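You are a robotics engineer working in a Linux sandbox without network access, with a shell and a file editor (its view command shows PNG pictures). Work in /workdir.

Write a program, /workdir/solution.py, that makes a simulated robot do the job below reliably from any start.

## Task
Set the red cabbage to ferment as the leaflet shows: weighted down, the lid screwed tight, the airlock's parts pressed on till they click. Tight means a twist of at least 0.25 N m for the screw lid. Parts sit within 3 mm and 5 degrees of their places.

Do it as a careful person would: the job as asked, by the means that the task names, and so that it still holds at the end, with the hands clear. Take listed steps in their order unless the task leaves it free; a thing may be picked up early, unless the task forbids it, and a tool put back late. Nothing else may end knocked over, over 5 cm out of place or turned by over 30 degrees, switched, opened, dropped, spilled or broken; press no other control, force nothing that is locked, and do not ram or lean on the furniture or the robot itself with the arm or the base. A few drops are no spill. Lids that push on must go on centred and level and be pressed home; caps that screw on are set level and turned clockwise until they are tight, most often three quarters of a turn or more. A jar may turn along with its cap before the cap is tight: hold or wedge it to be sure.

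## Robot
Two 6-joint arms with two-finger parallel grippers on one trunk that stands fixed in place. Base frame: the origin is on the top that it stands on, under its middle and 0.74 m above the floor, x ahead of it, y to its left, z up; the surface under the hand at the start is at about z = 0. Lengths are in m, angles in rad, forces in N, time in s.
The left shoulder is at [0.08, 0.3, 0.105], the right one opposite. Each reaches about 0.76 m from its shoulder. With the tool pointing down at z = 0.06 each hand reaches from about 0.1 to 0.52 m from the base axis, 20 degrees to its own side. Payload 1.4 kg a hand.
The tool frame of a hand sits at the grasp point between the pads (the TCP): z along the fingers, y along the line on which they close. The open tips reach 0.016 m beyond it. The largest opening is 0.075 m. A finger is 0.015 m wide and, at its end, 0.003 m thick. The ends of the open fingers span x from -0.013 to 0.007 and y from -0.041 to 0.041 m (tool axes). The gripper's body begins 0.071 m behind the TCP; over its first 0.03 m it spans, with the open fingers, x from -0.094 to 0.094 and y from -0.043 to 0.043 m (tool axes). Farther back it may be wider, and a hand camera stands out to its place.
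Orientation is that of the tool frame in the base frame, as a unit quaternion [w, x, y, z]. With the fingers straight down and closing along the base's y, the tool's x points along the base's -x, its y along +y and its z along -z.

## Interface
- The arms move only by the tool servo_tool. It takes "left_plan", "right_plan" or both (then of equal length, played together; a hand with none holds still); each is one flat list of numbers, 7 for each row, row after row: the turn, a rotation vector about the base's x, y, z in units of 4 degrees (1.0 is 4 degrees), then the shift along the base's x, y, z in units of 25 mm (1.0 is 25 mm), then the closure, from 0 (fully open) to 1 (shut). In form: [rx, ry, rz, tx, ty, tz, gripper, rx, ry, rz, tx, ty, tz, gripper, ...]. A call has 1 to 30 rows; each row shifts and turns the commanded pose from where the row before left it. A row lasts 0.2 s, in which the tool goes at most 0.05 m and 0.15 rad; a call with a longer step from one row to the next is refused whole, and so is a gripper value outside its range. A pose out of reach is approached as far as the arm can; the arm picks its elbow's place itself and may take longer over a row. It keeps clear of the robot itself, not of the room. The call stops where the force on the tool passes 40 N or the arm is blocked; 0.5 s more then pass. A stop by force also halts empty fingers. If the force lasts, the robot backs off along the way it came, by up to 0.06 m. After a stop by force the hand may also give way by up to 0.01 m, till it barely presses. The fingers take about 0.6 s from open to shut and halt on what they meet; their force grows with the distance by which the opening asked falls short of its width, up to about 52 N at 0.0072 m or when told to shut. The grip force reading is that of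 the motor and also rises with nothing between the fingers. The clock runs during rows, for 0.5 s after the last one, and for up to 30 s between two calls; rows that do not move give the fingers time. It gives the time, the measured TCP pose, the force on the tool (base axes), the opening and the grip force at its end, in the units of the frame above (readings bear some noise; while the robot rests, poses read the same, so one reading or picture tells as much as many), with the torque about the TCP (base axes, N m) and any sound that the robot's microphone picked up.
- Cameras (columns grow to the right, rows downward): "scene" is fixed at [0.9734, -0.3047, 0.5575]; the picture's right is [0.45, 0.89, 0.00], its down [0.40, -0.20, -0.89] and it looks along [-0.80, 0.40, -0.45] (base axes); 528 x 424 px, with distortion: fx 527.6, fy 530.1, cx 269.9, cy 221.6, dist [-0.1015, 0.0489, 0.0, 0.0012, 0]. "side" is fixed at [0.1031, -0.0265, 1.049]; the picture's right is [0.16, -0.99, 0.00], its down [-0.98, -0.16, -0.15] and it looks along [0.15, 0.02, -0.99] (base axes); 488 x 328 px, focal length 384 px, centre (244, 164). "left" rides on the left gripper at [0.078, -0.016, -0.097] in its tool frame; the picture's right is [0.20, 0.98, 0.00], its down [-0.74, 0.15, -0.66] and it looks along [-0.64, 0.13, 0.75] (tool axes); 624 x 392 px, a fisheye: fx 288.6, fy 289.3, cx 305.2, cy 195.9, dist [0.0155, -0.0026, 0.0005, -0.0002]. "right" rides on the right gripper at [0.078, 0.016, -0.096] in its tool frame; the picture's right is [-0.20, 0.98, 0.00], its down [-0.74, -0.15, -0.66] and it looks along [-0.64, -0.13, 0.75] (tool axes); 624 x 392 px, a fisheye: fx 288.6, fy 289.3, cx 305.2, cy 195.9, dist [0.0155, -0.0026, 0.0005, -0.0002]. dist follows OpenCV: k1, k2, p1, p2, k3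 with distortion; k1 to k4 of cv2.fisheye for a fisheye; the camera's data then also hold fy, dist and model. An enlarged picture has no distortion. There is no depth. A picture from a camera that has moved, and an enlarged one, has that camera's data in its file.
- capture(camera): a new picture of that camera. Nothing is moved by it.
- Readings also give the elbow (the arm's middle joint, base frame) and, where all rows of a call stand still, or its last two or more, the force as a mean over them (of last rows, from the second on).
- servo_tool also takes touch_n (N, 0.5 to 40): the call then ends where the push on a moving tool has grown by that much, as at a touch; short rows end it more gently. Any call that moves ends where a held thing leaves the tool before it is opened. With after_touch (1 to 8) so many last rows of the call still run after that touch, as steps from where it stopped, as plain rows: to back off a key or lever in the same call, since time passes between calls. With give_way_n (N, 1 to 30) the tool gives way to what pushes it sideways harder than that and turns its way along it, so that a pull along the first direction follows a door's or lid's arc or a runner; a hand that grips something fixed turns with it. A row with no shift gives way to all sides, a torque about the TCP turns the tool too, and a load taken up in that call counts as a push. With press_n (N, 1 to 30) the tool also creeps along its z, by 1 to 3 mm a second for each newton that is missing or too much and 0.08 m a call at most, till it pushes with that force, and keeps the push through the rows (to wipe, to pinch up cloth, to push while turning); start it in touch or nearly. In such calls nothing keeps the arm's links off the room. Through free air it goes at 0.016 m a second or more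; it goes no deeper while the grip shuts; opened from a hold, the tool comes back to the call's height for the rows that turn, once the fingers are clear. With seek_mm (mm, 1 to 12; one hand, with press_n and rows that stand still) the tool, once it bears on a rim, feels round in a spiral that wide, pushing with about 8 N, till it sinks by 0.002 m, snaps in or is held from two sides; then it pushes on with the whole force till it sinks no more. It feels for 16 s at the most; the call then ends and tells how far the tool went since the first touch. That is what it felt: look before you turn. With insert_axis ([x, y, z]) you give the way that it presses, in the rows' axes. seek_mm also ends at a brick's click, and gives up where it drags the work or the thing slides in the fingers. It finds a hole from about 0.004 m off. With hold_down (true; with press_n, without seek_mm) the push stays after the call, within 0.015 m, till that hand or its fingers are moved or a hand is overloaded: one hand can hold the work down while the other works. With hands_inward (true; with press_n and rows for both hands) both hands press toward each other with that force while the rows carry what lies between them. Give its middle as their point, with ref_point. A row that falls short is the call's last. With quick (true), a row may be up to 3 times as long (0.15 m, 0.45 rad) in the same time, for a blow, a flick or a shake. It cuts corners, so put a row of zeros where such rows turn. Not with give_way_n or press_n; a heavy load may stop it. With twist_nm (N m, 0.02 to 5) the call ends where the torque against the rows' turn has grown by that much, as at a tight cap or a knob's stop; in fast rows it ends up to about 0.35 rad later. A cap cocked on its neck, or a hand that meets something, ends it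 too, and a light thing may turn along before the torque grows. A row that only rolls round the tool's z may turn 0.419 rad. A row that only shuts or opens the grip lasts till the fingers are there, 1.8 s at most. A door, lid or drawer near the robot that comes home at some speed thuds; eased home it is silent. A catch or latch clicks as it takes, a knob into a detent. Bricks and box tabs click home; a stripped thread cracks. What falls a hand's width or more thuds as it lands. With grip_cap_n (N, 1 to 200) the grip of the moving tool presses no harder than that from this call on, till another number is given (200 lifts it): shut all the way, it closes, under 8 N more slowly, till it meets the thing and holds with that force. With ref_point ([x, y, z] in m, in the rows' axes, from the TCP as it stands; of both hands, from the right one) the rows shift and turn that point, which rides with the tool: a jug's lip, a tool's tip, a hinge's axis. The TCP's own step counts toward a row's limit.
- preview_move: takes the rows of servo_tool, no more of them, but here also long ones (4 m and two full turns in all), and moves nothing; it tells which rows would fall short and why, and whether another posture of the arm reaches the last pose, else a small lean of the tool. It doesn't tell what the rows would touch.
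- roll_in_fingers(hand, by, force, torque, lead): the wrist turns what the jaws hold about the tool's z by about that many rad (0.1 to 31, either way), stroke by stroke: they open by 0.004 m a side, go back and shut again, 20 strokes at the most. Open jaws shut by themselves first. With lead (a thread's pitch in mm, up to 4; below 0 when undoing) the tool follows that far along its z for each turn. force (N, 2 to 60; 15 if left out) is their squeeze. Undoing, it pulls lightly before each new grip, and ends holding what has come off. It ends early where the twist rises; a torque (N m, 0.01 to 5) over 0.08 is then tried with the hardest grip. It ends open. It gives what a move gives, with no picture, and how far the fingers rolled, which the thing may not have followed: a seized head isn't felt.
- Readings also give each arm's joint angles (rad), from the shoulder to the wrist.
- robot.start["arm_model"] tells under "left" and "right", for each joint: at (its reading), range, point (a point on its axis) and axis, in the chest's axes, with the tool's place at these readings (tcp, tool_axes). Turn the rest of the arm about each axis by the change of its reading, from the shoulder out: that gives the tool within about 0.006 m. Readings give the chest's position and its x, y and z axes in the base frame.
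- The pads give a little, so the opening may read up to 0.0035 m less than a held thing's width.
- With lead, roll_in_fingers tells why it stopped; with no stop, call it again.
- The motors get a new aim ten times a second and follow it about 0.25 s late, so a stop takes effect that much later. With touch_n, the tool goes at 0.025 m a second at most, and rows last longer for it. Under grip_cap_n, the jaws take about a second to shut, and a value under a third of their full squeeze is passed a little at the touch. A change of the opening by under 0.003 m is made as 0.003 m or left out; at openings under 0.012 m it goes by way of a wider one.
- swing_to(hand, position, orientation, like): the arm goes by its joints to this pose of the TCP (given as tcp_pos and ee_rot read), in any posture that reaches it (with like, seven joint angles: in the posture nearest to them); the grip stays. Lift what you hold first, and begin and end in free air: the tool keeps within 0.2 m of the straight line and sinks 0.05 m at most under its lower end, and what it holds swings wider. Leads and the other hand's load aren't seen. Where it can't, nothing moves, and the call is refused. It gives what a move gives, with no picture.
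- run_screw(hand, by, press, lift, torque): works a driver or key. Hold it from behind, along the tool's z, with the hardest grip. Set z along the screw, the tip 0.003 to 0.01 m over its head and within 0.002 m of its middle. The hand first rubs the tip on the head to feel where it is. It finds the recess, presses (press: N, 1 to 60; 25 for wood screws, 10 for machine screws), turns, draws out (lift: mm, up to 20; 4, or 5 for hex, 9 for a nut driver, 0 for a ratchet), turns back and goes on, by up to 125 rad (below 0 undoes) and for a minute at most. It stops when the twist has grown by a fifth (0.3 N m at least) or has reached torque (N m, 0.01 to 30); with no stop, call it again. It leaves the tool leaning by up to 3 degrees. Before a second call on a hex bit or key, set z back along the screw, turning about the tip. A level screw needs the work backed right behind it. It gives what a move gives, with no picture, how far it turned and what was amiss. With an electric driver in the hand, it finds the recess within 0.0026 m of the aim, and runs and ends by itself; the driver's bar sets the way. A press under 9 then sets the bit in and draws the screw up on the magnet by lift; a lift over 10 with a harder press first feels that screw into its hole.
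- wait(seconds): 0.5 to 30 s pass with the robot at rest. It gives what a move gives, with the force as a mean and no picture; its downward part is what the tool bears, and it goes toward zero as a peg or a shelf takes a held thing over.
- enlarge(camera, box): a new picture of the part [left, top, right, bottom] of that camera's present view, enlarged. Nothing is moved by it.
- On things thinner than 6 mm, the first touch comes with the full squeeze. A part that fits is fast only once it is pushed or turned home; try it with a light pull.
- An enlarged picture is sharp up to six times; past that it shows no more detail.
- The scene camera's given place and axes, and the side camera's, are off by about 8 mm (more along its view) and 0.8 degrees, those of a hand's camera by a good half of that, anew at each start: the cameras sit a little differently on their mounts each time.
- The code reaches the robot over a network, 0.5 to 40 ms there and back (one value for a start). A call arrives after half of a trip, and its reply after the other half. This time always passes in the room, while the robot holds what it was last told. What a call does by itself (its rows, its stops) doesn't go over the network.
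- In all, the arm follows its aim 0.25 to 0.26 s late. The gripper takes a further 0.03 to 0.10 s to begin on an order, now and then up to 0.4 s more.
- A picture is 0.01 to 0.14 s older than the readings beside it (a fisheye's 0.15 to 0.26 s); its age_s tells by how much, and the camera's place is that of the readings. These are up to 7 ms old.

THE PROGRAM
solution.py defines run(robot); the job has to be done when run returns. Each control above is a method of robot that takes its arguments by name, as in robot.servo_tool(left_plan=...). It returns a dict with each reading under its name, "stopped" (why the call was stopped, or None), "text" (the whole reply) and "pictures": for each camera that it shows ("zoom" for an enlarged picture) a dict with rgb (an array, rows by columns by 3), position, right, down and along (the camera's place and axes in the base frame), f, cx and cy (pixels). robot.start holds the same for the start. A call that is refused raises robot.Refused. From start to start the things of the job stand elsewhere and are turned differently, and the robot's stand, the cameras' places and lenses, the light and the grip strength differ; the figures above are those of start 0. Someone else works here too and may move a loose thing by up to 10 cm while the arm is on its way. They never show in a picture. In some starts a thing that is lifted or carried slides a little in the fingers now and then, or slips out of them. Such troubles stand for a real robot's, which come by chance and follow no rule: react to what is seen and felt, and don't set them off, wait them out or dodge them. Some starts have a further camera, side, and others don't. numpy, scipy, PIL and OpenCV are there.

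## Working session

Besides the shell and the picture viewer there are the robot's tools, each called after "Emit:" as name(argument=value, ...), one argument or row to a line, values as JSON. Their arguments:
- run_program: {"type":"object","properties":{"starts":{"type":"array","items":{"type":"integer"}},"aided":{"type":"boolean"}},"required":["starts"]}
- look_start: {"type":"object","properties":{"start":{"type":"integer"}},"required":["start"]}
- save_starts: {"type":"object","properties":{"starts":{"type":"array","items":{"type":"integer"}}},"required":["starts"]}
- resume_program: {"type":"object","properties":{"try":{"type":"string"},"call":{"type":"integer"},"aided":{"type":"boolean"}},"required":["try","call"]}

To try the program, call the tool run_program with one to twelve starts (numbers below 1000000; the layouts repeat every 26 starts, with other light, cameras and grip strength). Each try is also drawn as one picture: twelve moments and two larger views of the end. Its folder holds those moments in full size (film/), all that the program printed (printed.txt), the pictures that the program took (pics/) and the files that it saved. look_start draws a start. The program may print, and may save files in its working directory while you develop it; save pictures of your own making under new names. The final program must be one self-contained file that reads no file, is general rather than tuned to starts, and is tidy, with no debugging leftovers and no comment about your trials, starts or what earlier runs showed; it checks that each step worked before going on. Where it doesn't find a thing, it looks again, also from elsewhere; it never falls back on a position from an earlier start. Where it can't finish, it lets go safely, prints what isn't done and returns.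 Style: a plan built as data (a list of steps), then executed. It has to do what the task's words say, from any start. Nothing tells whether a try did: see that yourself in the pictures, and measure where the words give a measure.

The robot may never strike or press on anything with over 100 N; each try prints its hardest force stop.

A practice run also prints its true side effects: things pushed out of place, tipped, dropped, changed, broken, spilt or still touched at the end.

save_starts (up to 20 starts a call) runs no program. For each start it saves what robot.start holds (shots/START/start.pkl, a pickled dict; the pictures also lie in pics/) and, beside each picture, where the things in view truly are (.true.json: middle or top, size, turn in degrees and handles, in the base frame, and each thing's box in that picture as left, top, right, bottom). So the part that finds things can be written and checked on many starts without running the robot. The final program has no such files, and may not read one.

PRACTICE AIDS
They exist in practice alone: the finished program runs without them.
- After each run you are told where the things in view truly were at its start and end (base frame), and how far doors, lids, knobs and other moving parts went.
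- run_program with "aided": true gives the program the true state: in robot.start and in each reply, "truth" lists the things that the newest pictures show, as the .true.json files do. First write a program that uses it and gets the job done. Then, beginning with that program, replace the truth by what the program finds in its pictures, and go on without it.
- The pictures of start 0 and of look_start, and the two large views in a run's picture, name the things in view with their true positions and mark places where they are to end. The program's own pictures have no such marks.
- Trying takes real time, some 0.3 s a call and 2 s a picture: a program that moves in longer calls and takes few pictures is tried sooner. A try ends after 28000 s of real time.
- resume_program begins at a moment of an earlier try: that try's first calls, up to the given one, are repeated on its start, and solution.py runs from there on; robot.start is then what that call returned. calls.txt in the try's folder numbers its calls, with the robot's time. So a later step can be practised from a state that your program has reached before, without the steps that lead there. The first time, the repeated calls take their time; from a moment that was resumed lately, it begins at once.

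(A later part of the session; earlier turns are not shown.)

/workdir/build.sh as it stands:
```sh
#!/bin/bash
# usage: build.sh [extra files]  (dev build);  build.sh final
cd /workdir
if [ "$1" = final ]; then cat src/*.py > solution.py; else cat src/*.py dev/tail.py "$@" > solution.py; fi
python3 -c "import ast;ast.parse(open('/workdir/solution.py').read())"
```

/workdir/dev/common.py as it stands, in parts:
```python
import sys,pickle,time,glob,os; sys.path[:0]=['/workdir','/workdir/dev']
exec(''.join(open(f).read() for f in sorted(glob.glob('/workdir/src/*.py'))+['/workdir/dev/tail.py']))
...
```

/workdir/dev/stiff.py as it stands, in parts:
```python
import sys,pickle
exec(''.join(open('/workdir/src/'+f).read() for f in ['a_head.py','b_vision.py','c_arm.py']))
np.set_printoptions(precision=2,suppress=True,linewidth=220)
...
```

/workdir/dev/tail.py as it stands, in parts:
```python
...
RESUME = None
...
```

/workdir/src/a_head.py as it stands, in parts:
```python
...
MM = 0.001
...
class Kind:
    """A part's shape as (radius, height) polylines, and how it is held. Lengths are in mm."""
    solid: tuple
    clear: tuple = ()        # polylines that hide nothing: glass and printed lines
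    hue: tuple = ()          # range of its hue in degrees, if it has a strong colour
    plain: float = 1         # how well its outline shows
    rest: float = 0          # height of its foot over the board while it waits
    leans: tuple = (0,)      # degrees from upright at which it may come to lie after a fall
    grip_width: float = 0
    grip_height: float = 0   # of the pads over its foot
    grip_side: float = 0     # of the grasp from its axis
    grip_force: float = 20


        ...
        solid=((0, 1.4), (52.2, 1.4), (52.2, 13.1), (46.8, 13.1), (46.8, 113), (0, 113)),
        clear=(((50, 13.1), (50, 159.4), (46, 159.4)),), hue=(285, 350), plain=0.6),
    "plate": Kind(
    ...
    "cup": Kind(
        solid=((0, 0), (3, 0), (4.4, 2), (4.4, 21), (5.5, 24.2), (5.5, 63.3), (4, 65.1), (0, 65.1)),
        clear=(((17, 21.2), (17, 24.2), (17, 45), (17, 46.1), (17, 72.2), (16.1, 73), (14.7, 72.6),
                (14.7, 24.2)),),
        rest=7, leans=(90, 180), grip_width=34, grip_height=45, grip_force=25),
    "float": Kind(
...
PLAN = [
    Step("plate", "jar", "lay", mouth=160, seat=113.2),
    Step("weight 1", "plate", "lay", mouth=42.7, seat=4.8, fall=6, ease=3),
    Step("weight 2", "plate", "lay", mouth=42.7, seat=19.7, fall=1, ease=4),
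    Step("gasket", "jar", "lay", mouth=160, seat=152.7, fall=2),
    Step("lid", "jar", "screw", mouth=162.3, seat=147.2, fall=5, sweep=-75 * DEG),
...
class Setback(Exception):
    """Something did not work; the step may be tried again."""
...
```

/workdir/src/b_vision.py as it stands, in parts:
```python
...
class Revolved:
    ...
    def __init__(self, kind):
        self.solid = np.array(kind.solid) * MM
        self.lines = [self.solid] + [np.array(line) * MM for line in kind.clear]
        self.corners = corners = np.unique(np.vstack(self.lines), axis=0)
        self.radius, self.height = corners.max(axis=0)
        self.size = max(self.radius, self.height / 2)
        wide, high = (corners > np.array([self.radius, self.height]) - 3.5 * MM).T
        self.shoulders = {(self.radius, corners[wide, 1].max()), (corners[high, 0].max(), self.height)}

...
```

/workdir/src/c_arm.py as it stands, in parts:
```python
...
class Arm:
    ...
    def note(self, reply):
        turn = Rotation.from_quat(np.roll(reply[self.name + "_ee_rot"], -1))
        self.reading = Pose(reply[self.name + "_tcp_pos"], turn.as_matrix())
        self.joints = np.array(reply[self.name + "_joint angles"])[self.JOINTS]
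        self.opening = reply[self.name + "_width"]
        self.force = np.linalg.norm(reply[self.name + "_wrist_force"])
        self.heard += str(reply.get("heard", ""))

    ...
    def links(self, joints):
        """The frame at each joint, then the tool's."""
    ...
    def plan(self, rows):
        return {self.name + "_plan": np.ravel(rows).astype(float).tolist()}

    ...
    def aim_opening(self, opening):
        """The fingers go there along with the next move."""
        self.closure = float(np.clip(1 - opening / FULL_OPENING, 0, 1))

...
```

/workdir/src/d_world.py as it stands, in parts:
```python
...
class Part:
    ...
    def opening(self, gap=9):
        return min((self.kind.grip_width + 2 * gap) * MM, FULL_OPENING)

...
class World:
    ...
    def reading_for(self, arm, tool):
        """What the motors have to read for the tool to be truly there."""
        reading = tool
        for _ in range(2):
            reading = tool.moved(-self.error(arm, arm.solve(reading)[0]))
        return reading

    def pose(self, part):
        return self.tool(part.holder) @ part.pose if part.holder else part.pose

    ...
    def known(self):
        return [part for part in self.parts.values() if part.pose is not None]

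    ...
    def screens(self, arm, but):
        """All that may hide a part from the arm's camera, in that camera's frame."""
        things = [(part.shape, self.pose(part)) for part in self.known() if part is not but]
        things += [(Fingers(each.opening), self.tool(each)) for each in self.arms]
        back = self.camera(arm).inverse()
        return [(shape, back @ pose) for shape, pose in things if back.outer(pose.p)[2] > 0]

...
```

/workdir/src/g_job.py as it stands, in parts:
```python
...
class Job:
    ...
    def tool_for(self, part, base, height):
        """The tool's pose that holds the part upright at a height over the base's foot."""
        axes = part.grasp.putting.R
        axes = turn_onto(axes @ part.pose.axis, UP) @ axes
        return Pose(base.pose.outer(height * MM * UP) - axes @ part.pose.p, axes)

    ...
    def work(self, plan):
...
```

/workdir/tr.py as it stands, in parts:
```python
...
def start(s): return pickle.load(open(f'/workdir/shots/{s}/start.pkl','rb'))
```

```bash
cd /workdir && cat > /tmp/e3.py <<'EOF'
import sys; sys.path.append('/workdir/dev'); from ed import sub
sub('a_head.py','''        solid=((0, 0), (3, 0), (4.4, 2), (4.4, 21), (5.5, 24.2), (5.5, 63.3), (4, 65.1), (0, 65.1)),
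        clear=(((17, 21.2), (17, 24.2), (17, 45), (17, 46.1), (17, 72.2), (16.1, 73), (14.7, 72.6),
                (14.7, 24.2)),),
        rest=7,''','''        solid=((0, 0), (3, 0), (4.4, 2), (4.4, 21.2), (17, 21.2), (17, 24.2), (17, 45), (17, 46.1),
               (17, 72.2), (16.1, 73), (14.7, 72.6), (14.7, 24.2), (5.5, 24.2), (5.5, 63.3),
               (4, 65.1), (0, 65.1)),
        sheer=True, rest=7,''')
sub('a_head.py','''    clear: tuple = ()        # polylines that hide nothing: glass and printed lines
''','''    glass: tuple = ()        # a further polyline, which hides nothing
    sheer: bool = False      # other parts show through it
''')
sub('a_head.py','clear=(((50, 13.1), (50, 159.4), (46, 159.4)),),','glass=((50, 13.1), (50, 159.4), (46, 159.4)),')
sub('b_vision.py','[self.solid] + [np.array(line) * MM for line in kind.clear]','[np.array(line) * MM for line in (kind.solid, kind.glass) if line]')
sub('d_world.py','''        things = [(part.shape, self.pose(part)) for part in self.known() if part is not but]
''','''        things = [(part.shape, self.pose(part)) for part in self.known()
                  if part is not but and not part.kind.sheer]
''')
EOF
python3 /tmp/e3.py; cd dev; export OMP_NUM_THREADS=1; (timeout 560 python3 f1.py cup 0 1 2 3 4 5 > /tmp/f_a.txt 2>&1 &) ; timeout 560 python3 f1.py cup 6 7 8 9 11 12 > /tmp/f_b.txt 2>&1; sleep 15; cat /tmp/f_a.txt /tmp/f_b.txt
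```

```text
0 167 cup T90 out 19s 1 s0.68 e[188 270 33] l94 y139
0 174 cup T90 in 22s 3 s0.65 e[ -1 -10 2] l91 y53 => s0.66 e[ 1 -7 2] l91 y52
0 182 cup T90 out 19s 2 s0.57 e[176 99 39] l157 y53
1 171 cup T90 out 20s 0 -
1 180 cup T90 in 24s 3 s0.65 e[3 4 2] l91 y60 => s0.66 e[3 4 3] l91 y61
1 189 cup T90 out 19s 2 s0.53 e[132 188 42] l153 y55
2 174 cup T91 out 22s 3 s0.41 e[ 38 -113 24] l85 y110
2 181 cup T91 out 23s 0 -
2 188 cup T91 in 21s 0 -
3 246 cup T90 in 18s 1 s0.68 e[ 4 0 -3] l90 y-19 => s0.62 e[ 1 -3 1] l90 y-19
3 255 cup T90 in 21s 8 s0.72 e[ 3 -1 -4] l91 y-20 => s0.65 e[ 1 -6 2] l90 y-19 / s0.51
3 264 cup T90 in 21s 1 s0.55 e[-61 -44 46] l170 y94 => -
4 189 cup T180 in 22s 8 s0.66 e[-8 -2 2] l179 y-163 => s0.65 e[-6 -2 1] l180 y-153
4 196 cup T180 in 24s 1 s0.59 e[-7 -5 2] l179 y-128 => s0.64 e[-6 -5 1] l179 y-122
4 205 cup T180 out 21s 1 s0.53 e[ 65 140 5] l159 y62
5 174 cup T90 out 21s 7 s0.67 e[-129 151 23] l95 y133
5 182 cup T90 out 24s 0 -
5 190 cup T90 in 21s 4 s0.58 e[-137 -17 14] l161 y48 => s0.61 e[ 0 4 -1] l90 y40
6 280 cup T90 in 19s 1 s0.59 e[ 2 4 -1] l91 y-64 => s0.57 e[1 3 0] l90 y-65
6 289 cup T90 in 22s 1 s0.60 e[ 1 2 -5] l91 y-65 => s0.56 e[ 0 0 -2] l90 y-65
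6 298 cup T90 in 19s 1 s0.55 e[43 39 15] l171 y14 => -
7 173 cup T90 out 18s 3 s0.50 e[112 408 15] l63 y-88
7 180 cup T90 in 23s 0 -
7 188 cup T90 out 20s 2 s0.58 e[119 210 29] l171 y33
8 204 cup T90 in 20s 7 s0.61 e[-6 -4 4] l90 y48 => s0.66 e[-2 -2 1] l90 y49
8 213 cup T90 in 21s 8 s0.58 e[ 0 -1 -5] l91 y49 => s0.61 e[-4 -7 4] l91 y49
8 222 cup T90 out 18s 1 s0.47 e[-53 239 51] l144 y101
9 158 cup T90 out 22s 3 s0.50 e[-43 -89 -24] l45 y-132
9 165 cup T90 out 24s 2 s0.57 e[-12 -38 23] l118 y67
9 173 cup T90 in 22s 5 s0.61 e[ 2 6 -5] l89 y70 => s0.62 e[ 2 4 -1] l90 y71
11 169 cup T90 in 19s 9 s0.63 e[ 8 5 -8] l90 y39 => s0.60 e[-6 -5 4] l90 y40 / s0.42
11 176 cup T90 out 22s 2 s0.56 e[16 10 -3] l87 y-141
11 183 cup T90 in 20s 3 s0.57 e[ 6 2 -2] l90 y40 => s0.61 e[4 1 2] l91 y40
12 198 cup T90 in 18s 4 s0.65 e[ 4 0 -3] l90 y75 => s0.62 e[ 2 -3 1] l90 y75
12 207 cup T90 in 21s 6 s0.56 e[ 1 2 -9] l88 y79 => s0.57 e[ 1 -3 -3] l91 y75
12 215 cup T90 in 18s 2 s0.64 e[-1 1 -1] l90 y75 => s0.62 e[-1 0 1] l90 y75
```

```bash
cd /workdir && cp dev/x.py dev/x_drop.py && cat > dev/x.py <<'EOF'
DROPS=[('plate','weight 1','weight 2','gasket','lid','ring','cap'),('bung','cup','float')]
def experiment(job, spy):
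    w=job.world; rng=np.random.default_rng(int(spy.start['pictures']['left']['rgb'].sum()))
    todo=set() if RESUME else {str(rng.choice(g)) for g in DROPS}; print('   T will drop',todo)
    offer=job.offer
    def dropping(part,base,step):
        if part.name not in todo: return offer(part,base,step)
        todo.discard(part.name); arm=part.holder
        route=job.pilot.route(arm,w.reading_for(arm,job.tool_for(part,base,step.mouth+22)),arm.opening)
        rows=np.array(arm.rows([arm.links(q)[-1] for q in route[1:]],arm.reading,38*MM)); k=int(rng.integers(3,min(20,len(rows)-5)))
        rows=rows[:k+2]; arm.aim_opening(part.opening(2.5)); rows[k:,6]=arm.closure
        arm.note(spy.servo_tool(**arm.plan(rows))); print('   T drop',part.name,k,arm.reading.p*1e3); arm.aim_opening(0)
        raise Setback('dropped on purpose '+part.name)
    job.offer=dropping
    job.work([s for i,s in enumerate(PLAN) if not any(w.parts[t.part].fitted or w.parts[t.part].grasp for t in PLAN[i+1:])])
EOF
./build.sh dev/x.py; cd dev; export OMP_NUM_THREADS=1; (nohup python3 f1.py plate,ring,gasket 0 1 2 3 4 5 > /tmp/f_a.txt 2>&1 &) ; (nohup python3 f1.py "weight 1,cap" 0 1 2 3 4 5 6 7 > /tmp/f_b.txt 2>&1 &)
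```

```text
(no output)
```

Emit:
run_program(
  starts=[52,53,54,55,56,57,58,59,60,61],
  aided=true,
)

```text
start 52: the program ran to its end; ended at 1067 s after 616 calls; force stops 1, the hardest at 40 N; side effects: none; picture: runs/027_start52/film.png
truly, at the start (base frame, m): red cabbage jar middle [0.336, 0.066, 0.092], turned -90.0 degrees; press plate middle [0.411, 0.181, 0.034], turned -90.0 degrees; stoneware weight middle [0.428, 0.289, 0.02], turned -90.0 degrees; stoneware weight middle [0.343, 0.289, 0.02], turned -90.0 degrees; silicone gasket middle [0.261, 0.181, 0.017], turned -90.0 degrees; month ring middle [0.251, 0.291, 0.017], turned -90.0 degrees; airlock float middle [0.311, -0.234, 0.028], turned -90.0 degrees; screw lid middle [0.406, -0.188, 0.034], turned -90.0 degrees; rubber bung middle [0.232, -0.158, 0.039], turned -90.0 degrees; airlock cup middle [0.232, -0.215, 0.056], turned -90.0 degrees; airlock cap middle [0.306, -0.153, 0.018], turned -90.0 degrees; blue t-shirt middle [0.299, -0.478, 0.044], its own corners (two of the hem, then the upper outer ends) [[0.308, -0.572, 0.003], [0.281, -0.468, 0.002], [0.428, -0.559, 0.012], [0.24, -0.547, 0.001]], the middle of its top edge [0.332, -0.368, 0.005], 12% lying open; airlock block middle [0.232, -0.188, 0.026], turned -90.0 degrees; beech work board middle [0.336, 0.034, 0.006], turned -90.0 degrees; folded blue t-shirt middle [0.617, -0.461, 0.009], turned -1.0 degrees; folded blue t-shirt middle [0.622, -0.478, 0.029], turned 1.0 degrees
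truly, at the end (base frame, m): red cabbage jar middle [0.33, 0.066, 0.092], turned -97.0 degrees; press plate middle [0.331, 0.066, 0.146], turned -114.0 degrees; stoneware weight middle [0.331, 0.066, 0.152], turned -138.0 degrees; stoneware weight middle [0.331, 0.066, 0.137], turned -64.0 degrees; silicone gasket middle [0.33, 0.066, 0.17], turned -104.0 degrees; month ring middle [0.33, 0.066, 0.184], turned -69.0 degrees; airlock float middle [0.311, -0.234, 0.028], turned -90.0 degrees; screw lid middle [0.33, 0.066, 0.181], turned 129.0 degrees; rubber bung middle [0.334, 0.068, 0.209], turned -109.0 degrees; airlock cup middle [0.233, -0.214, 0.056], turned -91.0 degrees; airlock cap middle [0.306, -0.153, 0.018], turned -90.0 degrees; airlock block middle [0.233, -0.187, 0.026], turned -91.0 degrees; blue t-shirt middle [0.299, -0.478, 0.044], its own corners (two of the hem, then the upper outer ends) [[0.308, -0.572, 0.003], [0.281, -0.468, 0.002], [0.428, -0.559, 0.012], [0.24, -0.547, 0.001]], the middle of its top edge [0.332, -0.368, 0.005], 12% lying open; beech work board middle [0.336, 0.034, 0.006], turned -90.0 degrees
---------------------------------------------------------------------------------------------------------------------------------------------------------------------------------------------------------------------------------------------------------------------------------------------------------------------------------------------------------------------------------------------------------------------------------------------------------------------------------------------------------------------------------------------------------------------------------------------------------------------------------------------------------------------------------------------------------------------------------------------------------------------------------------------------------------------------------------------------------------------------------------------------------------------------------------------------------------------------------------------------------------------------------------------------------------------------------------------------------------------------------------------------------------------------------------------------------------------------------------------------------------------------------------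------------------------------------------------------------------------------------------------------------------------------------------------------------------------------------------------------------------------------------------------------------------------------------------------------------------------------------------------------------------------------------------------------------------------------------------------------------------------------------------------------------------------------------------------------------------------------------------------------------------------------------------------------------------------------------------------------------------------------------------------------------------------------------------------------------------------------------------------------------------------------------------------------------------------------------------------------------------------------------------------------------------------------------------------------------------------------------------------------------------------------------------------------------------------------------------------------------------------------------------------------------------------------------------------------------

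start 53: the program ran to its end; ended at 734 s after 407 calls; force stops 0; side effects: none; picture: runs/027_start53/film.png
truly, at the start (base frame, m): red cabbage jar middle [0.343, 0.079, 0.092], turned -87.0 degrees; press plate middle [0.413, 0.198, 0.034], turned -87.0 degrees; stoneware weight middle [0.425, 0.306, 0.02], turned -87.0 degrees; stoneware weight middle [0.34, 0.302, 0.02], turned -87.0 degrees; silicone gasket middle [0.263, 0.191, 0.017], turned -87.0 degrees; month ring middle [0.248, 0.3, 0.017], turned -87.0 degrees; airlock float middle [0.332, -0.221, 0.028], turned -87.0 degrees; screw lid middle [0.424, -0.171, 0.034], turned -87.0 degrees; rubber bung middle [0.249, -0.149, 0.039], turned -87.0 degrees; airlock cup middle [0.252, -0.206, 0.056], turned -87.0 degrees; airlock cap middle [0.323, -0.141, 0.018], turned -87.0 degrees; airlock block middle [0.251, -0.179, 0.026], turned -87.0 degrees; blue t-shirt middle [0.299, -0.478, 0.044], its own corners (two of the hem, then the upper outer ends) [[0.308, -0.572, 0.003], [0.281, -0.468, 0.002], [0.428, -0.559, 0.012], [0.24, -0.547, 0.001]], the middle of its top edge [0.332, -0.368, 0.005], 12% lying open; beech work board middle [0.345, 0.047, 0.006], turned -87.0 degrees; folded blue t-shirt middle [0.617, -0.461, 0.009], turned -1.0 degrees; folded blue t-shirt middle [0.622, -0.478, 0.029], turned 1.0 degrees
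truly, at the end (base frame, m): red cabbage jar middle [0.343, 0.079, 0.092], turned -92.0 degrees; press plate middle [0.344, 0.078, 0.146], turned -114.0 degrees; stoneware weight middle [0.345, 0.077, 0.151], turned -124.0 degrees; stoneware weight middle [0.344, 0.078, 0.136], turned -148.0 degrees; silicone gasket middle [0.343, 0.079, 0.17], turned -99.0 degrees; month ring middle [0.344, 0.079, 0.184], turned -176.0 degrees; airlock float middle [0.331, -0.221, 0.028], turned -87.0 degrees; screw lid middle [0.343, 0.079, 0.181], turned 125.0 degrees; rubber bung middle [0.343, 0.079, 0.202], turned 23.0 degrees; airlock cup middle [0.158, -0.359, 0.017], turned 99.0 degrees; airlock cap middle [0.323, -0.141, 0.018], turned -87.0 degrees; airlock block middle [0.254, -0.175, 0.026], turned -87.0 degrees; blue t-shirt middle [0.299, -0.478, 0.044], its own corners (two of the hem, then the upper outer ends) [[0.308, -0.572, 0.003], [0.281, -0.468, 0.002], [0.428, -0.559, 0.012], [0.24, -0.547, 0.001]], the middle of its top edge [0.332, -0.368, 0.005], 12% lying open; beech work board middle [0.345, 0.048, 0.006], turned -87.0 degrees
-------------------------------------------------------------------------------------------------------------------------------------------------------------------------------------------------------------------------------------------------------------------------------------------------------------------------------------------------------------------------------------------------------------------------------------------------------------------------------------------------------------------------------------------------------------------------------------------------------------------------------------------------------------------------------------------------------------------------------------------------------------------------------------------------------------------------------------------------------------------------------------------------------------------------------------------------------------------------------------------------------------------------------------------------------------------------------------------------------------------------------------------------------------------------------------------------------------------------------------------------------------------------------------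--------------------------------------------------------------------------------------------------------------------------------------------------------------------------------------------------------------------------------------------------------------------------------------------------------------------------------------------------------------------------------------------------------------------------------------------------------------------------------------------------------------------------------------------------------------------------------------------------------------------------------------------------------------------------------------------------------------------------------------------------------------------------------------------------------------------------------------------------------------------------------------------------------------------------------------------------------------------------------------------------------------------------------------------------------------------------------------------------------------------------------------------------------------------------------------------------------------------------------------------------------------------------------------------------------------

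start 54: the program ran to its end; ended at 113 s after 53 calls; force stops 0; side effects: none; picture: runs/027_start54/film.png
truly, at the start (base frame, m): red cabbage jar middle [0.362, 0.07, 0.092], turned -90.0 degrees; press plate middle [0.437, 0.186, 0.034], turned -90.0 degrees; stoneware weight middle [0.453, 0.294, 0.02], turned -90.0 degrees; stoneware weight middle [0.368, 0.293, 0.02], turned -90.0 degrees; silicone gasket middle [0.287, 0.185, 0.017], turned -90.0 degrees; month ring middle [0.276, 0.295, 0.017], turned -90.0 degrees; airlock float middle [0.338, -0.23, 0.028], turned -90.0 degrees; screw lid middle [0.433, -0.183, 0.034], turned -90.0 degrees; rubber bung middle [0.259, -0.154, 0.039], turned -90.0 degrees; airlock cup middle [0.259, -0.211, 0.056], turned -90.0 degrees; airlock cap middle [0.333, -0.149, 0.018], turned -90.0 degrees; airlock block middle [0.259, -0.184, 0.026], turned -90.0 degrees; blue t-shirt middle [0.299, -0.478, 0.044], its own corners (two of the hem, then the upper outer ends) [[0.308, -0.572, 0.003], [0.281, -0.468, 0.002], [0.428, -0.559, 0.012], [0.24, -0.547, 0.001]], the middle of its top edge [0.332, -0.368, 0.005], 12% lying open; beech work board middle [0.362, 0.038, 0.006], turned -90.0 degrees; folded blue t-shirt middle [0.617, -0.461, 0.009], turned -1.0 degrees; folded blue t-shirt middle [0.622, -0.478, 0.029], turned 1.0 degrees
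truly, at the end (base frame, m): red cabbage jar middle [0.362, 0.07, 0.092], turned -90.0 degrees; press plate middle [0.434, 0.187, 0.034], turned -90.0 degrees; stoneware weight middle [0.453, 0.294, 0.02], turned -90.0 degrees; stoneware weight middle [0.368, 0.293, 0.02], turned -90.0 degrees; silicone gasket middle [0.287, 0.185, 0.017], turned -90.0 degrees; month ring middle [0.276, 0.295, 0.017], turned -90.0 degrees; airlock float middle [0.338, -0.23, 0.028], turned -90.0 degrees; screw lid middle [0.433, -0.183, 0.034], turned -90.0 degrees; rubber bung middle [0.259, -0.154, 0.039], turned -90.0 degrees; airlock cup middle [0.259, -0.211, 0.056], turned -90.0 degrees; airlock cap middle [0.333, -0.149, 0.018], turned -90.0 degrees; airlock block middle [0.259, -0.184, 0.026], turned -90.0 degrees; blue t-shirt middle [0.299, -0.478, 0.044], its own corners (two of the hem, then the upper outer ends) [[0.308, -0.572, 0.003], [0.281, -0.468, 0.002], [0.428, -0.559, 0.012], [0.24, -0.547, 0.001]], the middle of its top edge [0.332, -0.368, 0.005], 12% lying open; beech work board middle [0.362, 0.038, 0.006], turned -90.0 degrees
----------------------------------------------------------------------------------------------------------------------------------------------------------------------------------------------------------------------------------------------------------------------------------------------------------------------------------------------------------------------------------------------------------------------------------------------------------------------------------------------------------------------------------------------------------------------------------------------------------------------------------------------------------------------------------------------------------------------------------------------------------------------------------------------------------------------------------------------------------------------------------------------------------------------------------------------------------------------------------------------------------------------------------------------------------------------------------------------------------------------------------------------------------------------------------------------------------------------------------------------------------------------------------------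-----------------------------------------------------------------------------------------------------------------------------------------------------------------------------------------------------------------------------------------------------------------------------------------------------------------------------------------------------------------------------------------------------------------------------------------------------------------------------------------------------------------------------------------------------------------------------------------------------------------------------------------------------------------------------------------------------------------------------------------------------------------------------------------------------------------------------------------------------------------------------------------------------------------------------------------------------------------------------------------------------------------------------------------------------------------------------------------------------------------------------------------------------------------------------------------------------------------------------------------------------------------------------------------------------------

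start 55: the program ran to its end; ended at 655 s after 520 calls; force stops 0; side effects: none; picture: runs/027_start55/film.png
truly, at the start (base frame, m): red cabbage jar middle [0.257, 0.047, 0.092], turned -89.0 degrees; press plate middle [0.331, 0.163, 0.034], turned -89.0 degrees; stoneware weight middle [0.347, 0.271, 0.02], turned -89.0 degrees; stoneware weight middle [0.262, 0.27, 0.02], turned -89.0 degrees; silicone gasket middle [0.181, 0.161, 0.017], turned -89.0 degrees; month ring middle [0.17, 0.271, 0.017], turned -89.0 degrees; airlock float middle [0.236, -0.253, 0.028], turned -89.0 degrees; screw lid middle [0.33, -0.206, 0.034], turned -89.0 degrees; rubber bung middle [0.156, -0.178, 0.039], turned -89.0 degrees; airlock cup middle [0.157, -0.235, 0.056], turned -89.0 degrees; airlock cap middle [0.23, -0.172, 0.018], turned -89.0 degrees; airlock block middle [0.156, -0.208, 0.026], turned -89.0 degrees; blue t-shirt middle [0.249, -0.528, 0.044], its own corners (two of the hem, then the upper outer ends) [[0.258, -0.622, 0.003], [0.231, -0.518, 0.002], [0.378, -0.609, 0.012], [0.19, -0.597, 0.001]], the middle of its top edge [0.282, -0.418, 0.005], 12% lying open; cabbage leaflet middle [0.553, 0.035, 0.133], turned -99.0 degrees; folded blue t-shirt middle [0.567, -0.511, 0.009], turned -1.0 degrees; folded blue t-shirt middle [0.572, -0.528, 0.029], turned 1.0 degrees
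truly, at the end (base frame, m): red cabbage jar middle [0.258, 0.048, 0.092], turned -89.0 degrees; press plate middle [0.257, 0.048, 0.146], turned -117.0 degrees; stoneware weight middle [0.258, 0.048, 0.151], turned -141.0 degrees; stoneware weight middle [0.257, 0.047, 0.136], turned -153.0 degrees; silicone gasket middle [0.257, 0.048, 0.17], turned -120.0 degrees; month ring middle [0.258, 0.049, 0.184], turned -159.0 degrees; airlock float middle [0.258, 0.049, 0.247], turned 29.0 degrees; screw lid middle [0.258, 0.048, 0.181], turned 145.0 degrees; rubber bung middle [0.258, 0.048, 0.202], turned 31.0 degrees; airlock cup middle [0.258, 0.048, 0.231], turned 59.0 degrees; airlock cap middle [0.258, 0.048, 0.264], turned -149.0 degrees; airlock block middle [0.158, -0.203, 0.026], turned -88.0 degrees; blue t-shirt middle [0.249, -0.528, 0.044], its own corners (two of the hem, then the upper outer ends) [[0.258, -0.622, 0.003], [0.231, -0.518, 0.002], [0.378, -0.609, 0.012], [0.19, -0.597, 0.001]], the middle of its top edge [0.282, -0.418, 0.005], 12% lying open; beech work board middle [0.258, 0.016, 0.006], turned -89.0 degrees; cabbage leaflet middle [0.553, 0.035, 0.133], turned -99.0 degrees
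------------------------------------------------------------------------------------------------------------------------------------------------------------------------------------------------------------------------------------------------------------------------------------------------------------------------------------------------------------------------------------------------------------------------------------------------------------------------------------------------------------------------------------------------------------------------------------------------------------------------------------------------------------------------------------------------------------------------------------------------------------------------------------------------------------------------------------------------------------------------------------------------------------------------------------------------------------------------------------------------------------------------------------------------------------------------------------------------------------------------------------------------------------------------------------------------------------------------------------------------------------------------------------------------------------------------------------------------------------------------------------------------------------------------------------------------------------------------------------------------------------------------------------------------------------------------------------------------------------------------------------------------------------------------------------------------------------------------------------------------------------------------------------------------------------------------------------------------------------------------------------------------------------------------------------------------------------------------------------------------------------------------------------------------------------------------------------------------------------------------------------------------------------------------------------------------------------------------------------------------------------------------------------------------------------------------------------------------------------------------------------------------------------------------------------------------------------------------------------------------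---------------------------------------------------------------------------------------------------

start 56: the program ran to its end; ended at 594 s after 446 calls; force stops 0; side effects: none; picture: runs/027_start56/film.png
truly, at the start (base frame, m): red cabbage jar middle [0.343, 0.088, 0.092], turned -87.0 degrees; press plate middle [0.412, 0.207, 0.034], turned -87.0 degrees; stoneware weight middle [0.423, 0.316, 0.02], turned -87.0 degrees; stoneware weight middle [0.338, 0.311, 0.02], turned -87.0 degrees; silicone gasket middle [0.262, 0.199, 0.017], turned -87.0 degrees; month ring middle [0.246, 0.308, 0.017], turned -87.0 degrees; airlock float middle [0.334, -0.213, 0.028], turned -87.0 degrees; screw lid middle [0.427, -0.162, 0.034], turned -87.0 degrees; rubber bung middle [0.251, -0.141, 0.039], turned -87.0 degrees; airlock cup middle [0.254, -0.198, 0.056], turned -87.0 degrees; airlock cap middle [0.325, -0.132, 0.018], turned -87.0 degrees; airlock block middle [0.253, -0.171, 0.026], turned -87.0 degrees; blue t-shirt middle [0.299, -0.478, 0.044], its own corners (two of the hem, then the upper outer ends) [[0.308, -0.572, 0.003], [0.281, -0.468, 0.002], [0.428, -0.559, 0.012], [0.24, -0.547, 0.001]], the middle of its top edge [0.332, -0.368, 0.005], 12% lying open; beech work board middle [0.345, 0.056, 0.006], turned -87.0 degrees; folded blue t-shirt middle [0.617, -0.461, 0.009], turned -1.0 degrees; folded blue t-shirt middle [0.622, -0.478, 0.029], turned 1.0 degrees
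truly, at the end (base frame, m): red cabbage jar middle [0.343, 0.086, 0.092], turned -91.0 degrees; press plate middle [0.344, 0.085, 0.146], turned -115.0 degrees; stoneware weight middle [0.343, 0.085, 0.151], turned -124.0 degrees; stoneware weight middle [0.343, 0.084, 0.136], turned -124.0 degrees; silicone gasket middle [0.342, 0.087, 0.17], turned -85.0 degrees; month ring middle [0.342, 0.086, 0.184], turned -179.0 degrees; airlock float middle [0.341, 0.086, 0.247], turned -31.0 degrees; screw lid middle [0.343, 0.086, 0.181], turned 173.0 degrees; rubber bung middle [0.343, 0.086, 0.202], turned -14.0 degrees; airlock cup middle [0.343, 0.086, 0.231], turned -29.0 degrees; airlock cap middle [0.343, 0.086, 0.264], turned -153.0 degrees; airlock block middle [0.258, -0.166, 0.026], turned -84.0 degrees; blue t-shirt middle [0.299, -0.478, 0.044], its own corners (two of the hem, then the upper outer ends) [[0.308, -0.572, 0.003], [0.281, -0.468, 0.002], [0.428, -0.559, 0.012], [0.24, -0.547, 0.001]], the middle of its top edge [0.332, -0.368, 0.005], 12% lying open; beech work board middle [0.345, 0.056, 0.006], turned -87.0 degrees
-------------------------------------------------------------------------------------------------------------------------------------------------------------------------------------------------------------------------------------------------------------------------------------------------------------------------------------------------------------------------------------------------------------------------------------------------------------------------------------------------------------------------------------------------------------------------------------------------------------------------------------------------------------------------------------------------------------------------------------------------------------------------------------------------------------------------------------------------------------------------------------------------------------------------------------------------------------------------------------------------------------------------------------------------------------------------------------------------------------------------------------------------------------------------------------------------------------------------------------------------------------------------------------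--------------------------------------------------------------------------------------------------------------------------------------------------------------------------------------------------------------------------------------------------------------------------------------------------------------------------------------------------------------------------------------------------------------------------------------------------------------------------------------------------------------------------------------------------------------------------------------------------------------------------------------------------------------------------------------------------------------------------------------------------------------------------------------------------------------------------------------------------------------------------------------------------------------------------------------------------------------------------------------------------------------------------------------------------------------------------------------------------------------------------------------------------------------------------------------------------------------------------------------------------------------------------------------------------------------

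start 57: the program ran to its end; ended at 654 s after 525 calls; force stops 0; side effects: none; picture: runs/027_start57/film.png
truly, at the start (base frame, m): red cabbage jar middle [0.329, 0.058, 0.092], turned -90.0 degrees; press plate middle [0.404, 0.173, 0.034], turned -90.0 degrees; stoneware weight middle [0.422, 0.281, 0.02], turned -90.0 degrees; stoneware weight middle [0.337, 0.281, 0.02], turned -90.0 degrees; silicone gasket middle [0.254, 0.173, 0.017], turned -90.0 degrees; month ring middle [0.245, 0.283, 0.017], turned -90.0 degrees; airlock float middle [0.302, -0.242, 0.028], turned -90.0 degrees; screw lid middle [0.397, -0.196, 0.034], turned -90.0 degrees; rubber bung middle [0.224, -0.166, 0.039], turned -90.0 degrees; airlock cup middle [0.223, -0.223, 0.056], turned -90.0 degrees; airlock cap middle [0.298, -0.161, 0.018], turned -90.0 degrees; airlock block middle [0.223, -0.196, 0.026], turned -90.0 degrees; blue t-shirt middle [0.299, -0.528, 0.044], its own corners (two of the hem, then the upper outer ends) [[0.308, -0.622, 0.003], [0.281, -0.518, 0.002], [0.428, -0.609, 0.012], [0.24, -0.597, 0.001]], the middle of its top edge [0.332, -0.418, 0.005], 12% lying open; beech work board middle [0.328, 0.026, 0.006], turned -90.0 degrees; folded blue t-shirt middle [0.617, -0.511, 0.009], turned -1.0 degrees; folded blue t-shirt middle [0.622, -0.528, 0.029], turned 1.0 degrees
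truly, at the end (base frame, m): red cabbage jar middle [0.325, 0.057, 0.092], turned -94.0 degrees; press plate middle [0.324, 0.056, 0.146], turned -110.0 degrees; stoneware weight middle [0.323, 0.056, 0.151], turned -132.0 degrees; stoneware weight middle [0.323, 0.056, 0.136], turned -110.0 degrees; silicone gasket middle [0.325, 0.057, 0.17], turned -82.0 degrees; month ring middle [0.326, 0.057, 0.184], turned -152.0 degrees; airlock float middle [0.326, 0.058, 0.247], turned 21.0 degrees; screw lid middle [0.325, 0.057, 0.181], turned 132.0 degrees; rubber bung middle [0.325, 0.057, 0.202], turned -42.0 degrees; airlock cup middle [0.325, 0.057, 0.231], turned -26.0 degrees; airlock cap middle [0.326, 0.056, 0.264], turned -145.0 degrees; airlock block middle [0.227, -0.191, 0.026], turned -89.0 degrees; blue t-shirt middle [0.299, -0.528, 0.044], its own corners (two of the hem, then the upper outer ends) [[0.308, -0.622, 0.003], [0.281, -0.518, 0.002], [0.428, -0.609, 0.012], [0.24, -0.597, 0.001]], the middle of its top edge [0.332, -0.418, 0.005], 12% lying open; beech work board middle [0.329, 0.026, 0.006], turned -90.0 degrees
--------------------------------------------------------------------------------------------------------------------------------------------------------------------------------------------------------------------------------------------------------------------------------------------------------------------------------------------------------------------------------------------------------------------------------------------------------------------------------------------------------------------------------------------------------------------------------------------------------------------------------------------------------------------------------------------------------------------------------------------------------------------------------------------------------------------------------------------------------------------------------------------------------------------------------------------------------------------------------------------------------------------------------------------------------------------------------------------------------------------------------------------------------------------------------------------------------------------------------------------------------------------------------------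-------------------------------------------------------------------------------------------------------------------------------------------------------------------------------------------------------------------------------------------------------------------------------------------------------------------------------------------------------------------------------------------------------------------------------------------------------------------------------------------------------------------------------------------------------------------------------------------------------------------------------------------------------------------------------------------------------------------------------------------------------------------------------------------------------------------------------------------------------------------------------------------------------------------------------------------------------------------------------------------------------------------------------------------------------------------------------------------------------------------------------------------------------------------------------------------------------------------------------------------------------------------------------------------------------------

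start 58: the program ran to its end; ended at 506 s after 372 calls; force stops 0; side effects: none; picture: runs/027_start58/film.png
truly, at the start (base frame, m): red cabbage jar middle [0.334, 0.078, 0.092], turned -89.0 degrees; press plate middle [0.407, 0.194, 0.034], turned -89.0 degrees; stoneware weight middle [0.422, 0.302, 0.02], turned -89.0 degrees; stoneware weight middle [0.337, 0.301, 0.02], turned -89.0 degrees; silicone gasket middle [0.257, 0.192, 0.017], turned -89.0 degrees; month ring middle [0.245, 0.301, 0.017], turned -89.0 degrees; airlock float middle [0.313, -0.223, 0.028], turned -89.0 degrees; screw lid middle [0.407, -0.175, 0.034], turned -89.0 degrees; rubber bung middle [0.233, -0.148, 0.039], turned -89.0 degrees; airlock cup middle [0.234, -0.205, 0.056], turned -89.0 degrees; airlock cap middle [0.307, -0.142, 0.018], turned -89.0 degrees; blue t-shirt middle [0.299, -0.478, 0.044], its own corners (two of the hem, then the upper outer ends) [[0.308, -0.572, 0.003], [0.281, -0.468, 0.002], [0.428, -0.559, 0.012], [0.24, -0.547, 0.001]], the middle of its top edge [0.332, -0.368, 0.005], 12% lying open; airlock block middle [0.233, -0.178, 0.026], turned -89.0 degrees; beech work board middle [0.334, 0.046, 0.006], turned -89.0 degrees; folded blue t-shirt middle [0.617, -0.461, 0.009], turned -1.0 degrees; folded blue t-shirt middle [0.622, -0.478, 0.029], turned 1.0 degrees
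truly, at the end (base frame, m): red cabbage jar middle [0.329, 0.077, 0.092], turned -95.0 degrees; press plate middle [0.328, 0.078, 0.146], turned -123.0 degrees; stoneware weight middle [0.328, 0.078, 0.151], turned -134.0 degrees; stoneware weight middle [0.327, 0.079, 0.136], turned -138.0 degrees; silicone gasket middle [0.328, 0.078, 0.17], turned -63.0 degrees; month ring middle [0.329, 0.078, 0.184], turned -166.0 degrees; airlock float middle [0.323, -0.228, 0.028], turned -89.0 degrees; screw lid middle [0.329, 0.077, 0.181], turned 133.0 degrees; rubber bung middle [0.329, 0.077, 0.202], turned -40.0 degrees; airlock cup middle [0.28, -0.189, 0.038], turned -23.0 degrees; airlock cap middle [0.307, -0.141, 0.018], turned -89.0 degrees; airlock block middle [0.234, -0.175, 0.026], turned -88.0 degrees; blue t-shirt middle [0.299, -0.478, 0.044], its own corners (two of the hem, then the upper outer ends) [[0.308, -0.572, 0.003], [0.281, -0.468, 0.002], [0.428, -0.559, 0.012], [0.24, -0.547, 0.001]], the middle of its top edge [0.332, -0.368, 0.005], 12% lying open; beech work board middle [0.334, 0.046, 0.006], turned -89.0 degrees
------------------------------------------------------------------------------------------------------------------------------------------------------------------------------------------------------------------------------------------------------------------------------------------------------------------------------------------------------------------------------------------------------------------------------------------------------------------------------------------------------------------------------------------------------------------------------------------------------------------------------------------------------------------------------------------------------------------------------------------------------------------------------------------------------------------------------------------------------------------------------------------------------------------------------------------------------------------------------------------------------------------------------------------------------------------------------------------------------------------------------------------------------------------------------------------------------------------------------------------------------------------------------------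---------------------------------------------------------------------------------------------------------------------------------------------------------------------------------------------------------------------------------------------------------------------------------------------------------------------------------------------------------------------------------------------------------------------------------------------------------------------------------------------------------------------------------------------------------------------------------------------------------------------------------------------------------------------------------------------------------------------------------------------------------------------------------------------------------------------------------------------------------------------------------------------------------------------------------------------------------------------------------------------------------------------------------------------------------------------------------------------------------------------------------------------------------------------------------------------------------------------------------------------------------------------------------------------------------------

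start 59: the program ran to its end; ended at 637 s after 510 calls; force stops 0; side effects: none; picture: runs/027_start59/film.png
truly, at the start (base frame, m): red cabbage jar middle [0.308, 0.053, 0.092], turned -88.0 degrees; press plate middle [0.378, 0.171, 0.034], turned -88.0 degrees; stoneware weight middle [0.391, 0.28, 0.02], turned -88.0 degrees; stoneware weight middle [0.306, 0.276, 0.02], turned -88.0 degrees; silicone gasket middle [0.228, 0.165, 0.017], turned -88.0 degrees; month ring middle [0.214, 0.275, 0.017], turned -88.0 degrees; airlock float middle [0.295, -0.247, 0.028], turned -88.0 degrees; screw lid middle [0.388, -0.198, 0.034], turned -88.0 degrees; rubber bung middle [0.213, -0.175, 0.039], turned -88.0 degrees; airlock cup middle [0.215, -0.232, 0.056], turned -88.0 degrees; airlock cap middle [0.287, -0.167, 0.018], turned -88.0 degrees; airlock block middle [0.214, -0.205, 0.026], turned -88.0 degrees; blue t-shirt middle [0.299, -0.528, 0.044], its own corners (two of the hem, then the upper outer ends) [[0.308, -0.622, 0.003], [0.281, -0.518, 0.002], [0.428, -0.609, 0.012], [0.24, -0.597, 0.001]], the middle of its top edge [0.332, -0.418, 0.005], 12% lying open; beech work board middle [0.309, 0.021, 0.006], turned -88.0 degrees; folded blue t-shirt middle [0.617, -0.511, 0.009], turned -1.0 degrees; folded blue t-shirt middle [0.622, -0.528, 0.029], turned 1.0 degrees
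truly, at the end (base frame, m): red cabbage jar middle [0.303, 0.055, 0.092], turned -100.0 degrees; press plate middle [0.305, 0.054, 0.146], turned -97.0 degrees; stoneware weight middle [0.305, 0.053, 0.151], turned -144.0 degrees; stoneware weight middle [0.305, 0.053, 0.136], turned -144.0 degrees; silicone gasket middle [0.303, 0.056, 0.17], turned -78.0 degrees; month ring middle [0.304, 0.054, 0.184], turned -171.0 degrees; airlock float middle [0.303, 0.057, 0.247], turned -42.0 degrees; screw lid middle [0.303, 0.055, 0.181], turned 129.0 degrees; rubber bung middle [0.303, 0.055, 0.202], turned 31.0 degrees; airlock cup middle [0.303, 0.055, 0.231], turned -20.0 degrees; airlock cap middle [0.303, 0.055, 0.264], turned -129.0 degrees; airlock block middle [0.217, -0.198, 0.026], turned -88.0 degrees; blue t-shirt middle [0.299, -0.528, 0.044], its own corners (two of the hem, then the upper outer ends) [[0.308, -0.622, 0.003], [0.281, -0.518, 0.002], [0.428, -0.609, 0.012], [0.24, -0.597, 0.001]], the middle of its top edge [0.332, -0.418, 0.005], 12% lying open; beech work board middle [0.309, 0.021, 0.006], turned -88.0 degrees
--------------------------------------------------------------------------------------------------------------------------------------------------------------------------------------------------------------------------------------------------------------------------------------------------------------------------------------------------------------------------------------------------------------------------------------------------------------------------------------------------------------------------------------------------------------------------------------------------------------------------------------------------------------------------------------------------------------------------------------------------------------------------------------------------------------------------------------------------------------------------------------------------------------------------------------------------------------------------------------------------------------------------------------------------------------------------------------------------------------------------------------------------------------------------------------------------------------------------------------------------------------------------------------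-------------------------------------------------------------------------------------------------------------------------------------------------------------------------------------------------------------------------------------------------------------------------------------------------------------------------------------------------------------------------------------------------------------------------------------------------------------------------------------------------------------------------------------------------------------------------------------------------------------------------------------------------------------------------------------------------------------------------------------------------------------------------------------------------------------------------------------------------------------------------------------------------------------------------------------------------------------------------------------------------------------------------------------------------------------------------------------------------------------------------------------------------------------------------------------------------------------------------------------------------------------------------------------------------------------

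start 60: the program ran to its end; ended at 660 s after 494 calls; force stops 0; side effects: none; picture: runs/027_start60/film.png
truly, at the start (base frame, m): red cabbage jar middle [0.28, 0.054, 0.092], turned -92.0 degrees; press plate middle [0.36, 0.166, 0.034], turned -92.0 degrees; stoneware weight middle [0.381, 0.274, 0.02], turned -92.0 degrees; stoneware weight middle [0.296, 0.277, 0.02], turned -92.0 degrees; silicone gasket middle [0.21, 0.172, 0.017], turned -92.0 degrees; month ring middle [0.204, 0.282, 0.017], turned -92.0 degrees; airlock float middle [0.244, -0.245, 0.028], turned -92.0 degrees; screw lid middle [0.341, -0.202, 0.034], turned -92.0 degrees; rubber bung middle [0.168, -0.166, 0.039], turned -92.0 degrees; airlock cup middle [0.166, -0.223, 0.056], turned -92.0 degrees; airlock cap middle [0.242, -0.164, 0.018], turned -92.0 degrees; airlock block middle [0.167, -0.196, 0.026], turned -92.0 degrees; blue t-shirt middle [0.249, -0.528, 0.044], its own corners (two of the hem, then the upper outer ends) [[0.258, -0.622, 0.003], [0.231, -0.518, 0.002], [0.378, -0.609, 0.012], [0.19, -0.597, 0.001]], the middle of its top edge [0.282, -0.418, 0.005], 12% lying open; cabbage leaflet middle [0.553, 0.032, 0.133], turned -87.0 degrees; folded blue t-shirt middle [0.567, -0.511, 0.009], turned -1.0 degrees; folded blue t-shirt middle [0.572, -0.528, 0.029], turned 1.0 degrees
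truly, at the end (base frame, m): red cabbage jar middle [0.278, 0.053, 0.092], turned -94.0 degrees; press plate middle [0.278, 0.054, 0.146], turned -144.0 degrees; stoneware weight middle [0.279, 0.054, 0.151], turned -119.0 degrees; stoneware weight middle [0.277, 0.053, 0.136], turned -143.0 degrees; silicone gasket middle [0.278, 0.053, 0.17], turned -78.0 degrees; month ring middle [0.278, 0.053, 0.184], turned -180.0 degrees; airlock float middle [0.279, 0.053, 0.247], turned -19.0 degrees; screw lid middle [0.278, 0.053, 0.181], turned 137.0 degrees; rubber bung middle [0.278, 0.053, 0.202], turned -45.0 degrees; airlock cup middle [0.278, 0.053, 0.231], turned -110.0 degrees; airlock cap middle [0.278, 0.053, 0.264], turned -155.0 degrees; airlock block middle [0.168, -0.19, 0.026], turned -91.0 degrees; blue t-shirt middle [0.249, -0.528, 0.044], its own corners (two of the hem, then the upper outer ends) [[0.258, -0.622, 0.003], [0.231, -0.518, 0.002], [0.378, -0.609, 0.012], [0.19, -0.597, 0.001]], the middle of its top edge [0.282, -0.418, 0.005], 12% lying open; beech work board middle [0.279, 0.022, 0.006], turned -92.0 degrees; cabbage leaflet middle [0.553, 0.032, 0.133], turned -87.0 degrees
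------------------------------------------------------------------------------------------------------------------------------------------------------------------------------------------------------------------------------------------------------------------------------------------------------------------------------------------------------------------------------------------------------------------------------------------------------------------------------------------------------------------------------------------------------------------------------------------------------------------------------------------------------------------------------------------------------------------------------------------------------------------------------------------------------------------------------------------------------------------------------------------------------------------------------------------------------------------------------------------------------------------------------------------------------------------------------------------------------------------------------------------------------------------------------------------------------------------------------------------------------------------------------------------------------------------------------------------------------------------------------------------------------------------------------------------------------------------------------------------------------------------------------------------------------------------------------------------------------------------------------------------------------------------------------------------------------------------------------------------------------------------------------------------------------------------------------------------------------------------------------------------------------------------------------------------------------------------------------------------------------------------------------------------------------------------------------------------------------------------------------------------------------------------------------------------------------------------------------------------------------------------------------------------------------------------------------------------------------------------------------------------------------------------------------------------------------------------------------------------------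---------------------------------------------------------------------------------------------------

start 61: the program ran to its end; ended at 624 s after 490 calls; force stops 0; side effects: none; picture: runs/027_start61/film.png
truly, at the start (base frame, m): red cabbage jar middle [0.344, 0.059, 0.092], turned -87.0 degrees; press plate middle [0.413, 0.177, 0.034], turned -87.0 degrees; stoneware weight middle [0.425, 0.286, 0.02], turned -87.0 degrees; stoneware weight middle [0.34, 0.282, 0.02], turned -87.0 degrees; silicone gasket middle [0.263, 0.17, 0.017], turned -87.0 degrees; month ring middle [0.248, 0.28, 0.017], turned -87.0 degrees; airlock float middle [0.332, -0.242, 0.028], turned -87.0 degrees; screw lid middle [0.425, -0.192, 0.034], turned -87.0 degrees; rubber bung middle [0.25, -0.17, 0.039], turned -87.0 degrees; airlock cup middle [0.252, -0.226, 0.056], turned -87.0 degrees; airlock cap middle [0.324, -0.161, 0.018], turned -87.0 degrees; airlock block middle [0.251, -0.199, 0.026], turned -87.0 degrees; blue t-shirt middle [0.299, -0.528, 0.044], its own corners (two of the hem, then the upper outer ends) [[0.308, -0.622, 0.003], [0.281, -0.518, 0.002], [0.428, -0.609, 0.012], [0.24, -0.597, 0.001]], the middle of its top edge [0.332, -0.418, 0.005], 12% lying open; beech work board middle [0.345, 0.027, 0.006], turned -87.0 degrees; folded blue t-shirt middle [0.617, -0.511, 0.009], turned -1.0 degrees; folded blue t-shirt middle [0.622, -0.528, 0.029], turned 1.0 degrees
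truly, at the end (base frame, m): red cabbage jar middle [0.342, 0.058, 0.092], turned -90.0 degrees; press plate middle [0.341, 0.059, 0.146], turned -105.0 degrees; stoneware weight middle [0.341, 0.06, 0.151], turned -113.0 degrees; stoneware weight middle [0.342, 0.061, 0.136], turned -130.0 degrees; silicone gasket middle [0.342, 0.058, 0.17], turned -75.0 degrees; month ring middle [0.341, 0.058, 0.184], turned -80.0 degrees; airlock float middle [0.343, 0.059, 0.247], turned -156.0 degrees; screw lid middle [0.342, 0.058, 0.181], turned -176.0 degrees; rubber bung middle [0.342, 0.058, 0.202], turned 2.0 degrees; airlock cup middle [0.341, 0.058, 0.231], turned -36.0 degrees; airlock cap middle [0.341, 0.058, 0.264], turned 1.0 degrees; airlock block middle [0.255, -0.195, 0.026], turned -87.0 degrees; blue t-shirt middle [0.299, -0.528, 0.044], its own corners (two of the hem, then the upper outer ends) [[0.308, -0.622, 0.003], [0.281, -0.518, 0.002], [0.428, -0.609, 0.012], [0.24, -0.597, 0.001]], the middle of its top edge [0.332, -0.418, 0.005], 12% lying open; beech work board middle [0.345, 0.027, 0.006], turned -87.0 degrees
------------------------------------------------------------------------------------------------------------------------------------------------------------------------------------------------------------------------------------------------------------------------------------------------------------------------------------------------------------------------------------------------------------------------------------------------------------------------------------------------------------------------------------------------------------------------------------------------------------------------------------------------------------------------------------------------------------------------------------------------------------------------------------------------------------------------------------------------------------------------------------------------------------------------------------------------------------------------------------------------------------------------------------------------------------------------------------------------------------------------------------------------------------------------------------------------------------------------------------------------------------------------------------------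---------------------------------------------------------------------------------------------------------------------------------------------------------------------------------------------------------------------------------------------------------------------------------------------------------------------------------------------------------------------------------------------------------------------------------------------------------------------------------------------------------------------------------------------------------------------------------------------------------------------------------------------------------------------------------------------------------------------------------------------------------------------------------------------------------------------------------------------------------------------------------------------------------------------------------------------------------------------------------------------------------------------------------------------------------------------------------------------------------------------------------------------------------------------------------------------------------------------------------------------------------------------------------------------------------
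```

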